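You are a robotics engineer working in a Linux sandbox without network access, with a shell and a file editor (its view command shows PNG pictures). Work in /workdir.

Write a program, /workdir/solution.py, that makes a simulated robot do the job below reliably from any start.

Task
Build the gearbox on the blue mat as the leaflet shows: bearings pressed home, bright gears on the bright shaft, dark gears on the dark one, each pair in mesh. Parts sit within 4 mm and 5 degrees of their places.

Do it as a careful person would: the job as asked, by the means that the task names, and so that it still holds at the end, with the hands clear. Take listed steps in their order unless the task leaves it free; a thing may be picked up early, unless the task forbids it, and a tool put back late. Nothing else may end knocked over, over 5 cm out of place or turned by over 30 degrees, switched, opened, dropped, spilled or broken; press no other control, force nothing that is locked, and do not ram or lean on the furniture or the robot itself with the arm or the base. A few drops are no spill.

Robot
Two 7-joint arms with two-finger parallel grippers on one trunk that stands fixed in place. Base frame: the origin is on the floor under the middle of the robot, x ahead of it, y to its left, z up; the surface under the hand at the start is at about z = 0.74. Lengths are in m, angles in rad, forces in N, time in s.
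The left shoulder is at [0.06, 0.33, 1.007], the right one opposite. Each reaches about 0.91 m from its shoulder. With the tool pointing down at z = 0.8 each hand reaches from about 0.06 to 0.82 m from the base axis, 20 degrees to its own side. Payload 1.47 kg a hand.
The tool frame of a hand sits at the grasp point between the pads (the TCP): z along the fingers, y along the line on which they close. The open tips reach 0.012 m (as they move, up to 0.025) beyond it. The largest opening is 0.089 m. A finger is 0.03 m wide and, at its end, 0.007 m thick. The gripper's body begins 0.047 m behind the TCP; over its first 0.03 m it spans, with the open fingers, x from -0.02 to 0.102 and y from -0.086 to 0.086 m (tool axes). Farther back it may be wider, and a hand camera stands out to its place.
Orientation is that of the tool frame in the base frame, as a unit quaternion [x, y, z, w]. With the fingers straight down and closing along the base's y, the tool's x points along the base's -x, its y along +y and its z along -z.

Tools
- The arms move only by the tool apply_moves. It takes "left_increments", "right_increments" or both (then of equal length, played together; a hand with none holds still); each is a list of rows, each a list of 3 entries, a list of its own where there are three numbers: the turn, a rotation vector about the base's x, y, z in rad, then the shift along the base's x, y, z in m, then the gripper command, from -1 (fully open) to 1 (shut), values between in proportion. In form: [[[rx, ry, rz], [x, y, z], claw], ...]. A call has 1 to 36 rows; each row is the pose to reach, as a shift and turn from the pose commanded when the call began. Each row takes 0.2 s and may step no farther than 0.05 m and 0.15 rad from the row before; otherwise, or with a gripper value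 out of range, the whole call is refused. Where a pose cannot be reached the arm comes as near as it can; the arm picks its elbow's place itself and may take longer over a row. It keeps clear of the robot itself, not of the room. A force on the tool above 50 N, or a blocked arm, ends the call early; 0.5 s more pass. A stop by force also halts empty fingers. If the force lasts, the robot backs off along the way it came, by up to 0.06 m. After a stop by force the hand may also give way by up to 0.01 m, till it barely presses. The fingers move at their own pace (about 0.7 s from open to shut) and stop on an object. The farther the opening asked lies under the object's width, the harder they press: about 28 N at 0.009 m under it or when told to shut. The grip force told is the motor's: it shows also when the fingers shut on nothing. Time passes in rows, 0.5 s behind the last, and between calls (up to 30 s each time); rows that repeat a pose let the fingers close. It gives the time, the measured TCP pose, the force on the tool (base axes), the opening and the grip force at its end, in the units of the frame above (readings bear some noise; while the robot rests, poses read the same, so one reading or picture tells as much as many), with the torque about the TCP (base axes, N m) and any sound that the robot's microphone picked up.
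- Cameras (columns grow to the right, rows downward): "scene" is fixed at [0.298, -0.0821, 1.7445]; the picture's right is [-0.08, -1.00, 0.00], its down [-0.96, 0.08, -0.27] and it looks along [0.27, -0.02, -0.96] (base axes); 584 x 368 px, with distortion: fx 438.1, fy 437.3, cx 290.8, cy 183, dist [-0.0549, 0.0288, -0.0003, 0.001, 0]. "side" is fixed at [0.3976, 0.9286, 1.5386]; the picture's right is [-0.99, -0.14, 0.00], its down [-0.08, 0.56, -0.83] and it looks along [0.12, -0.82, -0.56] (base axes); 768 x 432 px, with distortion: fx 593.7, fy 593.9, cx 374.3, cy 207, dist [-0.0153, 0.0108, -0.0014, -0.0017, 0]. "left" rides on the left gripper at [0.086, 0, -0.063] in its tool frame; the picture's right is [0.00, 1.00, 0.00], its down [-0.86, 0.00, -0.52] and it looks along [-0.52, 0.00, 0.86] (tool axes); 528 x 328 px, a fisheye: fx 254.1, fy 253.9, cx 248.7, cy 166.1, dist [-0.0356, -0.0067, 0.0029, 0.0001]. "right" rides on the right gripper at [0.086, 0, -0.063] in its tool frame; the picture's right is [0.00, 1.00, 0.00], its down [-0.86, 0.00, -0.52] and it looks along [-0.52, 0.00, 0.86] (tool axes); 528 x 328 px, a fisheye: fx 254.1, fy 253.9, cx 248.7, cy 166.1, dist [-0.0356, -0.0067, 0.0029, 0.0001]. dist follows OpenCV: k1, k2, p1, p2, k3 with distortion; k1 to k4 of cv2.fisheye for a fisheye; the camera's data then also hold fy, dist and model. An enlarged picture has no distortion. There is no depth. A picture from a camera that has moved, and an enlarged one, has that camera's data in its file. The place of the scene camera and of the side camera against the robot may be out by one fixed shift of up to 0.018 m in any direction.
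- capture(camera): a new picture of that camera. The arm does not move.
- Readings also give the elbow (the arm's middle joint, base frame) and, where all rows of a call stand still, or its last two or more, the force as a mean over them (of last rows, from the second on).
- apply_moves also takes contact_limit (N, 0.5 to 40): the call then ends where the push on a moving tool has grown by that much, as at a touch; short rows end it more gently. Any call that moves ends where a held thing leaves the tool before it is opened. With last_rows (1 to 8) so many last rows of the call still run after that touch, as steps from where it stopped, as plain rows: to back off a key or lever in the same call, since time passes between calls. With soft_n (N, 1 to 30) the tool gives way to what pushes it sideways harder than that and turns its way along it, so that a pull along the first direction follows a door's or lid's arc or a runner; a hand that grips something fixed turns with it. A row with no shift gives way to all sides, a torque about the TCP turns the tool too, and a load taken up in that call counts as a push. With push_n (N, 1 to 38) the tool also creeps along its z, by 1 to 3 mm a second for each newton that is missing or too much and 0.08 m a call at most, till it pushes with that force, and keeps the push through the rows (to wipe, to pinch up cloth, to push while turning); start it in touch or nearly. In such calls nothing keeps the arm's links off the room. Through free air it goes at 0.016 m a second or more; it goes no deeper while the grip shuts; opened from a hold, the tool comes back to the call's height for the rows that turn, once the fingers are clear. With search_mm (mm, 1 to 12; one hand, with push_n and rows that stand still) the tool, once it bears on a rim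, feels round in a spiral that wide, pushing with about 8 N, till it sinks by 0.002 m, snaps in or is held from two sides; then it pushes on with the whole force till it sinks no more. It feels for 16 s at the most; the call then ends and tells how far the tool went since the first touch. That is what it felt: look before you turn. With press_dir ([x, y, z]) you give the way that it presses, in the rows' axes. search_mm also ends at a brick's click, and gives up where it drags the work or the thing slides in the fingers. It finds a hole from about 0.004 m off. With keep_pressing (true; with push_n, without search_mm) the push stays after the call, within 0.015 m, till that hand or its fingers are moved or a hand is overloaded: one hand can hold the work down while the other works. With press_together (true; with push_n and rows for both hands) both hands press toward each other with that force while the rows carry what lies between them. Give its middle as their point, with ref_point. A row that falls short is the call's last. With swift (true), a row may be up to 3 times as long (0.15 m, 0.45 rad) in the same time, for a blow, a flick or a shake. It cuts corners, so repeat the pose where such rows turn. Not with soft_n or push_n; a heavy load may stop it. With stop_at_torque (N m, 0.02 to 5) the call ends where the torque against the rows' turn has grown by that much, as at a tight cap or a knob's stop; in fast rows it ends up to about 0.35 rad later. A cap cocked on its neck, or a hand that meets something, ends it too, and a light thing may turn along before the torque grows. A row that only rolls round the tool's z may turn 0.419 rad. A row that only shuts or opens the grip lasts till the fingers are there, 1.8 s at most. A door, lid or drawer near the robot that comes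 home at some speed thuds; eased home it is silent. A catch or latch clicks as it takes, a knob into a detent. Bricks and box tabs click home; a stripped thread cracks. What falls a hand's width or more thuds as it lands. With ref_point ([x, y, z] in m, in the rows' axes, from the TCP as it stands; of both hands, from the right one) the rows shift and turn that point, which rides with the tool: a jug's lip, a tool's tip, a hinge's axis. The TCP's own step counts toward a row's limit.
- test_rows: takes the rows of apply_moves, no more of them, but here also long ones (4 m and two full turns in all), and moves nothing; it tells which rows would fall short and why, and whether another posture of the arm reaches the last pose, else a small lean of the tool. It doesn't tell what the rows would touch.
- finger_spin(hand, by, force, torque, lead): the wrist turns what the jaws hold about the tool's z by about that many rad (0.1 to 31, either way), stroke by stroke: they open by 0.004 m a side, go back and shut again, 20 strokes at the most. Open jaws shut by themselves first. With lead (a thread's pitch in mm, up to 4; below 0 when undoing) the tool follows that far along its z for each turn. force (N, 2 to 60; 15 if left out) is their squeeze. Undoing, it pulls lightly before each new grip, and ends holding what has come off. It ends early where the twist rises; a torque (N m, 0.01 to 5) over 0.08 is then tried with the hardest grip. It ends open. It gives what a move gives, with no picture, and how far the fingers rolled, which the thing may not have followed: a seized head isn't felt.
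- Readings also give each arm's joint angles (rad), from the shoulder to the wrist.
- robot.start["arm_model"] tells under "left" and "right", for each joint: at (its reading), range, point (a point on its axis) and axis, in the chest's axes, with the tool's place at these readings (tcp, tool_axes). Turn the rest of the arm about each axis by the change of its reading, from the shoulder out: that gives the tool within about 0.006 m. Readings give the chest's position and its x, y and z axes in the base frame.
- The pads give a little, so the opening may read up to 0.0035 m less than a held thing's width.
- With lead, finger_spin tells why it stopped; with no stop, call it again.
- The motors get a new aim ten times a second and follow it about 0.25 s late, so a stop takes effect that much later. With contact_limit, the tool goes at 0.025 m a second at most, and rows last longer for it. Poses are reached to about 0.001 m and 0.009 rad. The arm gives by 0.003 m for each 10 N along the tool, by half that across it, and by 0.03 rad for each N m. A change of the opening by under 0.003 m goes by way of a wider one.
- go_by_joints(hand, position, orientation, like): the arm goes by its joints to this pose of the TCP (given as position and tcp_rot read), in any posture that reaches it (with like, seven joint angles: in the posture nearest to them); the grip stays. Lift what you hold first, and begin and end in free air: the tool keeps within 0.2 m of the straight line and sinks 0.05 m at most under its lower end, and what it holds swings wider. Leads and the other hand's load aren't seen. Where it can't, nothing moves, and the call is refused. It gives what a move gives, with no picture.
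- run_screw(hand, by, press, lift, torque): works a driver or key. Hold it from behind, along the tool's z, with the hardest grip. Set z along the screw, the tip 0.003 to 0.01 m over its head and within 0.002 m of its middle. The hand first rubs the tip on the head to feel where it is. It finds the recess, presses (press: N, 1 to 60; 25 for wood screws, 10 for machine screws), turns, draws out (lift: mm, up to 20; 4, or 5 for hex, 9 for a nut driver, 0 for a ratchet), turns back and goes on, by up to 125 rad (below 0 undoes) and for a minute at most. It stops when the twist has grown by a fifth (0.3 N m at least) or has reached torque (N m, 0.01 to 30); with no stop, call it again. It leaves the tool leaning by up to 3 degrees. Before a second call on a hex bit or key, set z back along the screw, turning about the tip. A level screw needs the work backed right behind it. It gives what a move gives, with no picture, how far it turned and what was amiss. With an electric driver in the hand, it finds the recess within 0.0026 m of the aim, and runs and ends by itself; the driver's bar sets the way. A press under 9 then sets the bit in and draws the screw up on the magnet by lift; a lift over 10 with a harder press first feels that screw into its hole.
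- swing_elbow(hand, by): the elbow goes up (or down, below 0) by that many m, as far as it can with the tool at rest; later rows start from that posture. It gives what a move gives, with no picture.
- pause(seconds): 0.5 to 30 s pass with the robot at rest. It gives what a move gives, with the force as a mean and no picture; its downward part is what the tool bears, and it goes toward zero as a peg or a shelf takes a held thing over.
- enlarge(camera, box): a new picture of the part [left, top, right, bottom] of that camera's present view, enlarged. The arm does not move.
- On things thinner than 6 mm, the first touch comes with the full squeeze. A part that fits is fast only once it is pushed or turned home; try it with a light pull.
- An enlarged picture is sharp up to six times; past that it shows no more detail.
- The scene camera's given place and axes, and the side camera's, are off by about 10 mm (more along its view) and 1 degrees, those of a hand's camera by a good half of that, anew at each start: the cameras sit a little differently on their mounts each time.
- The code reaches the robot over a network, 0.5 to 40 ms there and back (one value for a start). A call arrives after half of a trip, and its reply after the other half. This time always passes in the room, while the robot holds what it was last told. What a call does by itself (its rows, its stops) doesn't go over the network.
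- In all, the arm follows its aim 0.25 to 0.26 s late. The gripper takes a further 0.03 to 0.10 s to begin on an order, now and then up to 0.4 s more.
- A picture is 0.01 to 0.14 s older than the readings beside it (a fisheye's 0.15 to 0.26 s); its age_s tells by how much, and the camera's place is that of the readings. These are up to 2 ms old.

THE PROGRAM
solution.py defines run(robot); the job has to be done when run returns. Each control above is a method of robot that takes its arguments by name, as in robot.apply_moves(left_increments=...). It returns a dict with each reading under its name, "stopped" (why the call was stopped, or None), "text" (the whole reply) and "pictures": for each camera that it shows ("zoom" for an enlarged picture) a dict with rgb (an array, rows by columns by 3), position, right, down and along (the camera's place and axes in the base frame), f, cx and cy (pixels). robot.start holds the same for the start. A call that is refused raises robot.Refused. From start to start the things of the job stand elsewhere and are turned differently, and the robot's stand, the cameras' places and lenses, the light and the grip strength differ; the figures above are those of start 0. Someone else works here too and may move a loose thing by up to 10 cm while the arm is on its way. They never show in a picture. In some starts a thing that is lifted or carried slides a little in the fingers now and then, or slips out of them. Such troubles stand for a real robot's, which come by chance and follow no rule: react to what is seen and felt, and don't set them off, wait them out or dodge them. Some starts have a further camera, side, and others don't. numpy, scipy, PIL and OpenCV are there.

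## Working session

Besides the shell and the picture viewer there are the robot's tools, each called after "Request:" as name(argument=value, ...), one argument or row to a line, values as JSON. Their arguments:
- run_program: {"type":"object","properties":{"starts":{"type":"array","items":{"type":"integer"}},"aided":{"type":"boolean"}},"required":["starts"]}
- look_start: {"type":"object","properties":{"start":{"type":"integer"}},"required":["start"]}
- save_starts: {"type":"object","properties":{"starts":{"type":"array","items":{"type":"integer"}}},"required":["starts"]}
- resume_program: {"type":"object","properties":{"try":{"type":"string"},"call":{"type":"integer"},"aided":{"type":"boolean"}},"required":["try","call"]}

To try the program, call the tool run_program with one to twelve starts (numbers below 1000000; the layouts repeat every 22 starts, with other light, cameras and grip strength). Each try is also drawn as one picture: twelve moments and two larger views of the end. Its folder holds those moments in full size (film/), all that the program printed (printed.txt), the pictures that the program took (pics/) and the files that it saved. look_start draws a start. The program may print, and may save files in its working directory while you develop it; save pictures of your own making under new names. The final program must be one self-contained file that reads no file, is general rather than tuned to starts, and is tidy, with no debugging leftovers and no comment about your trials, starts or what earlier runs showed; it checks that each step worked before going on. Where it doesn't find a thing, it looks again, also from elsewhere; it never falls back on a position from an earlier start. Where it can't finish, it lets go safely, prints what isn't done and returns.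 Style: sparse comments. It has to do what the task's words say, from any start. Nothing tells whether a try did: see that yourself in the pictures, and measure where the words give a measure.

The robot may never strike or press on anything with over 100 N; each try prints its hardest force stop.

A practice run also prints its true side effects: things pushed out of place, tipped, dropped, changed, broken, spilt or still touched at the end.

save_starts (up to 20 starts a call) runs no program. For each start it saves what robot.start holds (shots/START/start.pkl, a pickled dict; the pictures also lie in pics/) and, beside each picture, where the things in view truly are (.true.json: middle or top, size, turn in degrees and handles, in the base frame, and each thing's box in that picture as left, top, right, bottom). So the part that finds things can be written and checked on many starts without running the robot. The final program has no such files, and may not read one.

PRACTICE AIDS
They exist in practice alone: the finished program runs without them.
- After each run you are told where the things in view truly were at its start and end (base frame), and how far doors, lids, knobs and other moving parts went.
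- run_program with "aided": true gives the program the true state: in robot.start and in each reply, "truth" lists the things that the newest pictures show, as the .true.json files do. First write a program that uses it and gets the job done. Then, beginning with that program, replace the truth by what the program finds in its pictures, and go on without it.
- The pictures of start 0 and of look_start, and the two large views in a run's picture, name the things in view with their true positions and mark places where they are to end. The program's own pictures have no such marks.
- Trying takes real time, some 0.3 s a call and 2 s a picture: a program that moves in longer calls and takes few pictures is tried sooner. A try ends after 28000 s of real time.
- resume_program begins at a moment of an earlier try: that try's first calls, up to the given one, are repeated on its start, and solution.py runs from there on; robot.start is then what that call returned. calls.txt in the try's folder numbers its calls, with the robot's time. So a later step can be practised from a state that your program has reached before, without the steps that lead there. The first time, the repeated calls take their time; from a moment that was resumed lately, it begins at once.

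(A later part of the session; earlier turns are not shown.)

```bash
        if step.kind is BEARING:
            self.press(step.place, 42)
        self.bench.fitted.append(self.home(step))
        return True

    def recover(self):
        for arm in (self.right, self.left):
            if arm.held is not None and float(arm.read("grip_width")) < arm.width - 0.005:
                arm.held = None
            if arm.held is not None:
                self.lift(arm, 0.045)
                spot = self.bench.free_spot(arm.held.kind)
                stroke = plan_place(arm, arm.held, arm.width, spot, 0.003)
                if stroke is None:
                    raise Trouble("there is nowhere to put it down")
                self.stand_down(arm, stroke, spot)

    def build(self):
        self.failures = []
        self.find_bench()
        for picture in self.recent:
            self.observe(picture)
        self.search(self.wanted())
        self.bench.surveyed = True
        while self.todo:
            step = self.todo[0]
            for attempt in range(8):
                trace("STEP", step.kind.name, attempt)
                try:
                    if self.attempt(step):
                        break
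                except Trouble as trouble:
                    print(f"{step.kind.name}: {trouble}")
                    self.recover()
            else:
                raise Trouble(f"the {step.kind.name} could not be fitted")
            self.todo.pop(0)


def run(robot):
    job = Job(robot)
    try:
        job.build()
        job.park(job.right)
        print("The gearbox is built.")
    except (Trouble, robot.Refused) as trouble:
        print(f"Stopped: {trouble}. Not fitted: {', '.join(step.kind.name for step in job.todo)}.")
E
cat > hooks.py <<'E'
import builtins, pickle, traceback
_log=open('log.txt','w'); _t0=time.time(); _S={'t':0,'n':0,'pics':0}
np.set_printoptions(precision=2,suppress=True,linewidth=250)
def _short(g): return g.kind.name.replace('bright','b').replace('dark','d').replace(' gear','').replace(' ','')+('' if g.upright else '~')
def _fmt(a):
    if isinstance(a,Part): return f"{_short(a)}@{(a.foot*1e3).round(1)}"+(f" s{a.score:.2f}x{len(a.sights)}" if a.sights else '')
    if isinstance(a,Bench): return ' '.join(f"{_short(g)}({g.centre[0]*1e3:.0f},{g.centre[1]*1e3:.0f}){g.score:.2f}{'' if g.sure else '?'}" for g in a.loose)
    if isinstance(a,Stroke): return f"[c{a.cost:.1f} yaw{math.atan2(-a.rotation[1,0],-a.rotation[0,0])%6.283:.2f} p{math.asin(-a.rotation[2,0]):.2f} o{a.opening*1e3:.0f} d{a.drop*1e3:.1f}]"
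    if isinstance(a,Plan): return f"{a.arm.side} c{a.cost:.1f} {_fmt(a.pick)} {_fmt(a.place)} to {(a.target.foot*1e3).round()}"
    if isinstance(a,(float,np.floating)): return f"{a:.2f}"
    return str(a).replace('\n',' | ')
def trace(*a): builtins.print(f"{_S['t']:.0f}s #{_S['n']} p{_S['pics']}",*map(_fmt,a),file=_log,flush=True)
def print(*a): trace('PRINT',*a); builtins.print(*a)
class _Robot:
    def __init__(s,r): s._r=r; s.start=r.start; s.Refused=r.Refused
    def __getattr__(s,name):
        f=getattr(s._r,name)
        def g(**k):
            r=f(**k); _S['n']+=1; _S['t']=r.get('time',_S['t'])
            if name in('capture','enlarge'): _S['pics']+=1
            h=[l for l in r.get('text','').splitlines() if l.startswith('heard')]
            if h or (r.get('stopped') and 'contact_limit' not in k): trace('  >',name,r.get('stopped'),h)
            return r
        return g
_pic=Arm.picture
def _picture(s,*a,**k):
    p=_pic(s,*a,**k); b=s.bench
    pickle.dump(dict(jpg=cv2.imencode('.png',p.rgb)[1],position=p.place,right=p.axes[0],down=p.axes[1],along=p.axes[2],f=p.focus[0],fy=p.focus[1],cx=p.centre[0]+.5,cy=p.centre[1]+.5,model='fisheye' if p.fisheye is not None else None,dist=p.fisheye,
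      opening=p.opening,arm=s.side,mount=s.camera.mount,grey=s.camera.grey,frames=[f and f.pose for f in(b.case,b.mat,b.leaflet,b.rack)],loose=[(g.kind.name,g.foot,g.axis,g.sights) for g in b.loose],fitted=[(g.kind.name,g.foot,g.axis,()) for g in b.fitted],held=s.held and (s.held.kind.name,s.held.foot,s.held.axis,()),n=_S['n']),_pk); _pk.flush()
    return p
Arm.picture=_picture; _pk=open('pics.pkl','wb')
_run=run
def run(robot):
    try: _run(_Robot(robot))
    except Exception: trace('EXC',traceback.format_exc()); builtins.print(traceback.format_exc()[-600:])
    trace('END real',time.time()-_t0,'cpu',time.process_time())
E
cat > build.py <<'E'
import sys,re
parts=[open(f'/workdir/src/{f}.py').read().strip('\n') for f in ('head','util','kin','picture','case','parts','bench','sight','arm','plan','job')]
s=parts[0]+'\n'+parts[1]+'\n\n\n'+'\n\n\n'.join(parts[2:])+'\n'
if 'final' in sys.argv: s=''.join(l for l in s.splitlines(True) if not l.lstrip().startswith('trace('))
else: s+='\n\n'+open('/workdir/hooks.py').read()+(open(sys.argv[1]).read() if sys.argv[1:] else '')
compile(s,'solution.py','exec'); open('/workdir/solution.py','w').write(s); print(len(s.splitlines()),'lines')
E
sed -i 's/self.held = None$/self.held, self.width = None, 0.0/' src/arm.py; python build.py
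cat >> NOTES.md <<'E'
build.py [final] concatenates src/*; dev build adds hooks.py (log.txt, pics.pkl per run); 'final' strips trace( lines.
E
cat > tmp/pl.py <<'E'
exec(open('/workdir/off.py').read())
def trace(*a): pass
from mock import Mock
B=None
def sf(a): return f"[c{a.cost:.1f} y{math.atan2(-a.rotation[1,0],-a.rotation[0,0])%6.283:.1f} p{math.asin(-a.rotation[2,0]):.2f} d{a.drop*1e3:.1f}]"
for n in [int(a) for a in sys.argv[1:]]:
    J=Job(Mock(n%22,ns)); P,B=bench_for(n,J.bench); B.surveyed=True
    B.loose=[Part(KIND[a],f,x,((s,UP),)*2) for a,f,x,s in pickle.load(open(f'/workdir/tmp/loose{n}.pkl','rb')) if s>0.42]
    for st in STEPS:
        ps=[p for p in B.loose if p.kind==st.kind]
        if ps:
            t=time.time(); pl=J.plan(ps[0],st); B.loose.remove(ps[0])
            print(short(ps[0]),(ps[0].foot[:2]*1e3).round(),pl and (pl.arm.side[0],'relay' if norm(pl.target.foot-J.home(st).foot)>1e-6 else '',sf(pl.pick),sf(pl.place)),round(time.time()-t,1))
        B.fitted.append(J.home(st))
E
timeout 400 python -u tmp/pl.py 9 29
```

```text
1644 lines
bearing [ 502. -423.] ('r', '', '[c0.9 y5.0 p0.12 d0.0]', '[c0.9 y2.0 p0.12 d4.5]') 6.1
bearing [ 367. -187.] ('r', '', '[c0.0 y0.0 p-0.00 d0.0]', '[c0.4 y0.9 p-0.00 d3.0]') 0.8
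bshaft [ 722. -240.] ('r', '', '[c0.0 y6.2 p-0.00 d0.0]', '[c0.0 y6.2 p-0.00 d0.0]') 0.2
dshaft [ 725. -286.] ('r', '', '[c0.1 y6.0 p-0.00 d0.0]', '[c0.0 y6.0 p-0.00 d0.0]') 0.3
spindle [ 431. -389.] ('r', '', '[c0.6 y0.0 p-0.00 d0.0]', '[c0.0 y0.0 p-0.00 d0.0]') 1.3
bred [ 494. -192.] ('r', '', '[c0.0 y0.0 p-0.00 d0.0]', '[c1.0 y0.8 p-0.00 d7.5]') 7.8
dred [452. 232.] ('r', '', '[c0.0 y0.4 p-0.00 d0.0]', '[c0.7 y1.2 p-0.00 d4.5]') 2.8
kickpinion [433. 151.] ('r', '', '[c0.0 y0.0 p-0.00 d0.0]', '[c0.9 y5.8 p-0.00 d7.5]') 6.5
byellow [828. 178.] ('l', 'relay', '[c1.4 y5.8 p0.40 d0.0]', '[c0.1 y5.5 p0.40 d0.0]') 0.3
dyellow [590. 177.] ('r', '', '[c0.3 y0.0 p0.12 d0.0]', '[c0.1 y5.2 p0.12 d0.0]') 0.4
bgreen [646. 262.] ('l', 'relay', '[c0.6 y1.0 p0.12 d0.0]', '[c0.0 y1.0 p0.12 d0.0]') 0.7
dgreen [ 574. -254.] ('r', '', '[c0.0 y6.2 p-0.00 d0.0]', '[c0.1 y5.0 p-0.00 d0.0]') 0.4
bblue [414. -81.] ('r', '', '[c0.0 y0.0 p-0.00 d0.0]', '[c0.1 y0.8 p-0.00 d0.0]') 0.4
dblue [455.   2.] ('r', '', '[c0.0 y0.0 p-0.00 d0.0]', '[c0.1 y1.4 p-0.00 d0.0]') 0.4
collar [ 477. -263.] ('r', '', '[c0.1 y6.2 p-0.00 d0.0]', '[c0.0 y6.2 p-0.00 d0.0]') 0.4
collar [ 801. -378.] ('r', '', '[c0.9 y2.9 p-0.12 d0.0]', '[c0.0 y2.9 p-0.12 d0.0]') 0.5
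shiftdrum~ [446. -72.] None 1.3
dowel [ 472. -347.] ('r', '', '[c0.2 y0.1 p-0.00 d0.0]', '[c0.0 y0.1 p-0.00 d0.0]') 0.6
dowel [732. -18.] ('r', '', '[c0.2 y0.1 p0.12 d0.0]', '[c0.1 y5.6 p0.12 d0.0]') 0.5
bearing [ 581. -265.] ('r', '', '[c0.1 y6.2 p-0.00 d0.0]', '[c0.8 y5.1 p-0.00 d3.0]') 7.0
bshaft [ 722. -240.] ('r', '', '[c0.0 y6.2 p-0.00 d0.0]', '[c0.0 y6.2 p-0.00 d0.0]') 0.2
dshaft [ 723. -285.] ('r', '', '[c0.0 y6.0 p-0.00 d0.0]', '[c0.0 y6.0 p-0.00 d0.0]') 0.3
spindle [ 478. -326.] ('r', '', '[c0.3 y0.3 p-0.00 d0.0]', '[c0.0 y0.0 p-0.00 d0.0]') 0.4
bred [747. 195.] ('l', 'relay', '[c0.0 y0.1 p-0.00 d0.0]', '[c0.0 y0.1 p-0.00 d0.0]') 0.4
dred [404.  84.] ('r', '', '[c0.0 y0.0 p-0.00 d0.0]', '[c0.7 y5.4 p-0.00 d4.5]') 3.5
kickpinion [631. 252.] ('l', 'relay', '[c0.4 y1.0 p0.12 d0.0]', '[c0.0 y1.0 p0.12 d0.0]') 1.4
byellow [428. 194.] ('r', '', '[c0.0 y0.0 p-0.00 d0.0]', '[c0.1 y0.8 p-0.00 d0.0]') 0.4
dyellow [575. 150.] ('r', '', '[c0.0 y0.0 p-0.00 d0.0]', '[c0.1 y1.2 p-0.00 d0.0]') 0.4
bgreen [725. 277.] ('l', 'relay', '[c1.1 y1.3 p0.25 d0.0]', '[c0.1 y1.3 p0.25 d0.0]') 1.4
dgreen [467. -30.] ('r', '', '[c0.0 y0.0 p-0.00 d0.0]', '[c0.1 y1.3 p-0.00 d0.0]') 0.4
bblue [667. 140.] ('r', '', '[c0.8 y0.4 p0.25 d0.0]', '[c0.1 y0.9 p0.25 d0.0]') 0.3
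dblue [589.  76.] ('r', '', '[c0.0 y5.4 p-0.00 d0.0]', '[c0.0 y4.8 p-0.00 d0.0]') 0.4
collar [ 514. -206.] ('r', '', '[c0.0 y0.0 p-0.00 d0.0]', '[c0.0 y0.0 p-0.00 d0.0]') 0.4
collar [ 472. -248.] ('r', '', '[c0.0 y6.2 p-0.00 d0.0]', '[c0.0 y6.2 p-0.00 d0.0]') 0.4
shiftdrum [ 707. -453.] ('r', '', '[c0.9 y4.7 p0.40 d0.0]', '[c0.2 y0.1 p0.40 d0.0]') 1.7
dowel [ 590. -207.] ('r', '', '[c0.0 y0.5 p-0.00 d0.0]', '[c0.0 y0.3 p-0.00 d0.0]') 0.6
dowel [ 553. -425.] ('r', '', '[c0.9 y5.4 p0.12 d0.0]', '[c0.1 y5.6 p0.12 d0.0]') 1.9
```

```bash
cd /workdir; wc -l src/*.py | tail -12; python build.py; python -m pyflakes solution.py 2>&1 | head
```

```text
  209 src/arm.py
  109 src/bench.py
  141 src/case.py
   15 src/head.py
  409 src/job.py
   84 src/kin.py
  130 src/parts.py
  164 src/picture.py
  122 src/plan.py
  166 src/sight.py
   39 src/util.py
 1588 total
1644 lines
python3.13: No module named pyflakes
```

Request:
run_program(
  starts=[0,29],
)

```text
start 0: the program ran to its end; ended at 537 s after 279 calls; force stops 0; side effects: green counter gear is still touched; picture: runs/017_start0/film.png
truly, at the start (base frame, m): long bright shaft middle [0.724, -0.315, 0.796], turned -92.0 degrees; dark shaft middle [0.722, -0.361, 0.791], turned -92.0 degrees; short yellow-plated spindle middle [0.824, -0.385, 0.771], turned -159.0 degrees; shift drum middle [0.421, -0.263, 0.782], turned 140.0 degrees; bronze thrust collar middle [0.656, -0.006, 0.744], turned 32.0 degrees; bronze thrust collar middle [0.435, -0.187, 0.744], turned -73.0 degrees; hollow dowel middle [0.505, -0.277, 0.75], turned 101.0 degrees; bright red-ringed gear middle [0.511, -0.155, 0.746], turned 157.0 degrees; dark red-ringed gear middle [0.576, 0.212, 0.746], turned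 47.0 degrees; bright yellow-ringed gear middle [0.444, 0.063, 0.746], turned 79.0 degrees; dark yellow-ringed gear middle [0.765, 0.156, 0.746], turned 63.0 degrees; bright green-ringed gear middle [0.552, 0.11, 0.746], turned 88.0 degrees; dark green-ringed gear middle [0.722, 0.039, 0.746], turned -107.0 degrees; bright blue-ringed gear middle [0.483, 0.196, 0.746], turned 162.0 degrees; dark blue-ringed gear middle [0.571, 0.016, 0.746], turned -3.0 degrees; white-ringed kick pinion middle [0.356, -0.061, 0.746], turned 1.0 degrees
truly, at the end (base frame, m): long bright shaft middle [0.604, -0.13, 0.813], turned -93.0 degrees; dark shaft middle [0.604, -0.17, 0.808], turned -93.0 degrees; short yellow-plated spindle middle [0.631, -0.209, 0.793], turned -128.0 degrees; shift drum middle [0.421, -0.263, 0.782], turned 140.0 degrees; bronze thrust collar middle [0.656, -0.006, 0.744], turned 32.0 degrees; bronze thrust collar middle [0.435, -0.187, 0.744], turned -73.0 degrees; hollow dowel middle [0.505, -0.277, 0.75], turned 101.0 degrees; bright red-ringed gear middle [0.604, -0.129, 0.791], turned 116.0 degrees; dark red-ringed gear middle [0.604, -0.17, 0.791], turned 127.0 degrees; bright yellow-ringed gear middle [0.604, -0.129, 0.803], turned 71.0 degrees; dark yellow-ringed gear middle [0.604, -0.169, 0.803], turned 88.0 degrees; bright green-ringed gear middle [0.604, -0.13, 0.815], turned 87.0 degrees; dark green-ringed gear middle [0.722, 0.039, 0.885], turned -107.0 degrees; bright blue-ringed gear middle [0.483, 0.196, 0.746], turned 162.0 degrees; dark blue-ringed gear middle [0.571, 0.016, 0.746], turned -3.0 degrees; white-ringed kick pinion middle [0.631, -0.209, 0.791], turned -44.0 degrees
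bearing: it has been moved
dark yellow gear: it would not go in
Stopped: it found no way there; nothing moved. Not fitted: dark green gear, bright blue gear, dark blue gear, collar, collar, shift drum, dowel, dowel.

start 29: the program ran to its end; ended at 511 s after 297 calls; force stops 0; side effects: blue main gear is still touched; picture: runs/017_start29/film.png
truly, at the start (base frame, m): long bright shaft middle [0.721, -0.239, 0.796], turned -88.0 degrees; dark shaft middle [0.723, -0.285, 0.791], turned -88.0 degrees; short yellow-plated spindle middle [0.476, -0.324, 0.771], turned -77.0 degrees; shift drum middle [0.706, -0.45, 0.782], turned 137.0 degrees; bronze thrust collar middle [0.515, -0.204, 0.744], turned 132.0 degrees; hollow dowel middle [0.553, -0.423, 0.75], turned 173.0 degrees; bronze thrust collar middle [0.471, -0.247, 0.744], turned 102.0 degrees; hollow dowel middle [0.591, -0.205, 0.75], turned 70.0 degrees; bright red-ringed gear middle [0.748, 0.196, 0.746], turned 102.0 degrees; dark red-ringed gear middle [0.403, 0.085, 0.746], turned -90.0 degrees; bright yellow-ringed gear middle [0.428, 0.195, 0.746], turned 41.0 degrees; dark yellow-ringed gear middle [0.572, 0.151, 0.746], turned -170.0 degrees; bright green-ringed gear middle [0.726, 0.278, 0.746], turned 28.0 degrees; dark green-ringed gear middle [0.466, -0.028, 0.746], turned 45.0 degrees; bright blue-ringed gear middle [0.668, 0.141, 0.746], turned -149.0 degrees; dark blue-ringed gear middle [0.586, 0.078, 0.746], turned -123.0 degrees
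truly, at the end (base frame, m): long bright shaft middle [0.604, -0.08, 0.813], turned -88.0 degrees; dark shaft middle [0.604, -0.119, 0.808], turned -86.0 degrees; short yellow-plated spindle middle [0.632, -0.158, 0.793], turned -77.0 degrees; shift drum middle [0.706, -0.45, 0.782], turned 137.0 degrees; bronze thrust collar middle [0.515, -0.204, 0.744], turned 132.0 degrees; hollow dowel middle [0.553, -0.423, 0.75], turned 173.0 degrees; bronze thrust collar middle [0.471, -0.247, 0.744], turned 102.0 degrees; hollow dowel middle [0.591, -0.205, 0.75], turned 70.0 degrees; bright red-ringed gear middle [0.604, -0.079, 0.791], turned 110.0 degrees; dark red-ringed gear middle [0.604, -0.119, 0.791], turned -82.0 degrees; bright yellow-ringed gear middle [0.604, -0.079, 0.803], turned 30.0 degrees; dark yellow-ringed gear middle [0.604, -0.119, 0.803], turned 154.0 degrees; bright green-ringed gear middle [0.604, -0.079, 0.815], turned 58.0 degrees; dark green-ringed gear middle [0.604, -0.119, 0.815], turned 82.0 degrees; bright blue-ringed gear middle [0.667, 0.14, 0.845], turned -149.0 degrees; dark blue-ringed gear middle [0.586, 0.078, 0.746], turned -123.0 degrees
Stopped: it found no way there; nothing moved. Not fitted: bright blue gear, dark blue gear, collar, collar, shift drum, dowel, dowel.
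```

```bash
cd /workdir && ls && wc -l src/*.py && tail -30 runs/017_start0/log.txt
```

```text
build.py
c1.py
dev.py
hooks.py
mock.py
off.py
old
pics
runs
shots
solution.py
src
start0
tmp
  209 src/arm.py
  109 src/bench.py
  141 src/case.py
   15 src/head.py
  409 src/job.py
   84 src/kin.py
  130 src/parts.py
  164 src/picture.py
  122 src/plan.py
  166 src/sight.py
   39 src/util.py
 1588 total
471s #234 p67 lowered stopped in row 8 (right hand): the force on the tool changed by as much as was asked; the commanded pose now lies on the row's line, as far along as the tool got 51.95 [ 0.95 -0.83  0.4 ]
471s #234 p67 PRINT dark yellow gear: it would not go in
475s #237 p68 load dyellow@[458.  -69.1 784.5] s0.10x1 [-0.84  0.11  1.3 ] [ 0.88 -0.    0.01]
479s #238 p68 lowered stopped in row 7 (right hand): the force on the tool changed by as much as was asked; the commanded pose now lies on the row's line, as far along as the tool got 3.02 [0.07 0.27 0.3 ]
481s #240 p68 STEP dark yellow gear 2
482s #242 p69 loose collar(434,-187)0.87 collar(654,-6)0.87 dgreen(721,39)0.83 dblue(571,17)0.75 dowel(752,-323)0.72 bgreen(553,110)0.82 bblue(483,196)0.84 dowel(539,-190)0.39 bshaft~(603,-514)0.38 dowel(119,330)0.45? shiftdrum(420,-262)0.51 dowel(507,-277)0.89? dyellow(462,-68)0.65
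482s #242 p69 plan dyellow@[461.9 -67.7 740.1] s0.65x3 right c0.1 [c0.0 yaw3.80 p-0.00 o62 d0.0] [c0.0 yaw4.32 p-0.00 o56 d0.0] to [ 603. -169.  797.] 1
486s #245 p70 hover dyellow@[462.  -68.2 740.1] s0.81x1 [ 0.08 -0.46  0.  ]
490s #247 p70 gripped 51.70 51.80 [ 0.08 -0.   25.01] [-0.3 -0.1  0.6]
494s #251 p71 load dyellow@[ 603.5 -167.8  865.7] s0.50x1 [0.36 0.11 0.07] [ 0.2  0.  -0. ]
494s #251 p71 case offset [0.22 0.17 0.36] [ 0.24  0.14 -0.36] 136 0.89
499s #252 p71   > apply_moves None ['heard: snap']
499s #252 p71 lowered None 0.00 [-0.98 -0.79 -0.6 ]
501s #255 p72 seated dyellow@[ 603.3 -169.2  796.6] s0.42x1 -0.57
501s #255 p72 STEP bright green gear 0
504s #257 p73 loose collar(434,-187)0.87 collar(654,-6)0.87 dgreen(721,39)0.83 dblue(570,16)0.78 dowel(752,-323)0.72 bgreen(552,111)0.83 bblue(483,197)0.85 dowel(539,-190)0.39 bshaft~(603,-514)0.38 dowel(119,330)0.45? shiftdrum(420,-262)0.51 dowel(507,-277)0.89?
504s #257 p73 plan bgreen@[552.1 110.6 740.1] s0.83x6 right c0.0 [c0.0 yaw4.19 p-0.00 o49 d0.0] [c0.0 yaw4.19 p-0.00 o44 d0.0] to [ 603. -129.  809.] 1
507s #260 p74 hover bgreen@[551.7 109.9 740.1] s0.62x1 [-0.4  -0.66  0.  ]
511s #262 p74 gripped 38.70 39.20 [-0.02  0.04 26.68] [-0.4  0.   0.2]
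516s #266 p75 load bgreen@[ 604.4 -127.5  877.7] s0.76x1 [ 1.97  0.12 -1.75] [-0.48 -0.    0.  ]
516s #266 p75 case offset [0.25 0.09 0.34] [ 0.21  0.18 -0.34] 167 0.80
521s #267 p75 lowered None 0.00 [-0.46  0.61 -1.6 ]
523s #270 p76 seated bgreen@[ 603.5 -129.5  809.8] s0.62x1 0.64
523s #270 p76 STEP dark green gear 0
525s #272 p77 loose collar(434,-187)0.87 collar(655,-5)0.87 dgreen(722,40)0.85 dblue(570,16)0.78 dowel(752,-323)0.72 bblue(483,197)0.85 dowel(539,-190)0.39 bshaft~(603,-514)0.38 dowel(119,330)0.45? shiftdrum(420,-262)0.51 dowel(507,-277)0.89?
525s #272 p77 plan dgreen@[721.7  40.1 740.1] s0.85x5 right c1.1 [c0.9 yaw0.26 p0.25 o56 d0.0] [c0.2 yaw1.31 p0.25 o51 d0.0] to [ 603. -169.  809.] 1
531s #275 p78 hover dgreen@[721.3  40.  740.1] s0.82x1 [-0.36 -0.17  0.  ]
535s #277 p78 gripped 46.40 46.40 [ 4.94 -0.05 27.26] [-0.3  0.2 -0.2]
537s #278 p78 PRINT Stopped: it found no way there; nothing moved. Not fitted: dark green gear, bright blue gear, dark blue gear, collar, collar, shift drum, dowel, dowel.
537s #278 p78 END real 507.02 cpu 125.36
```

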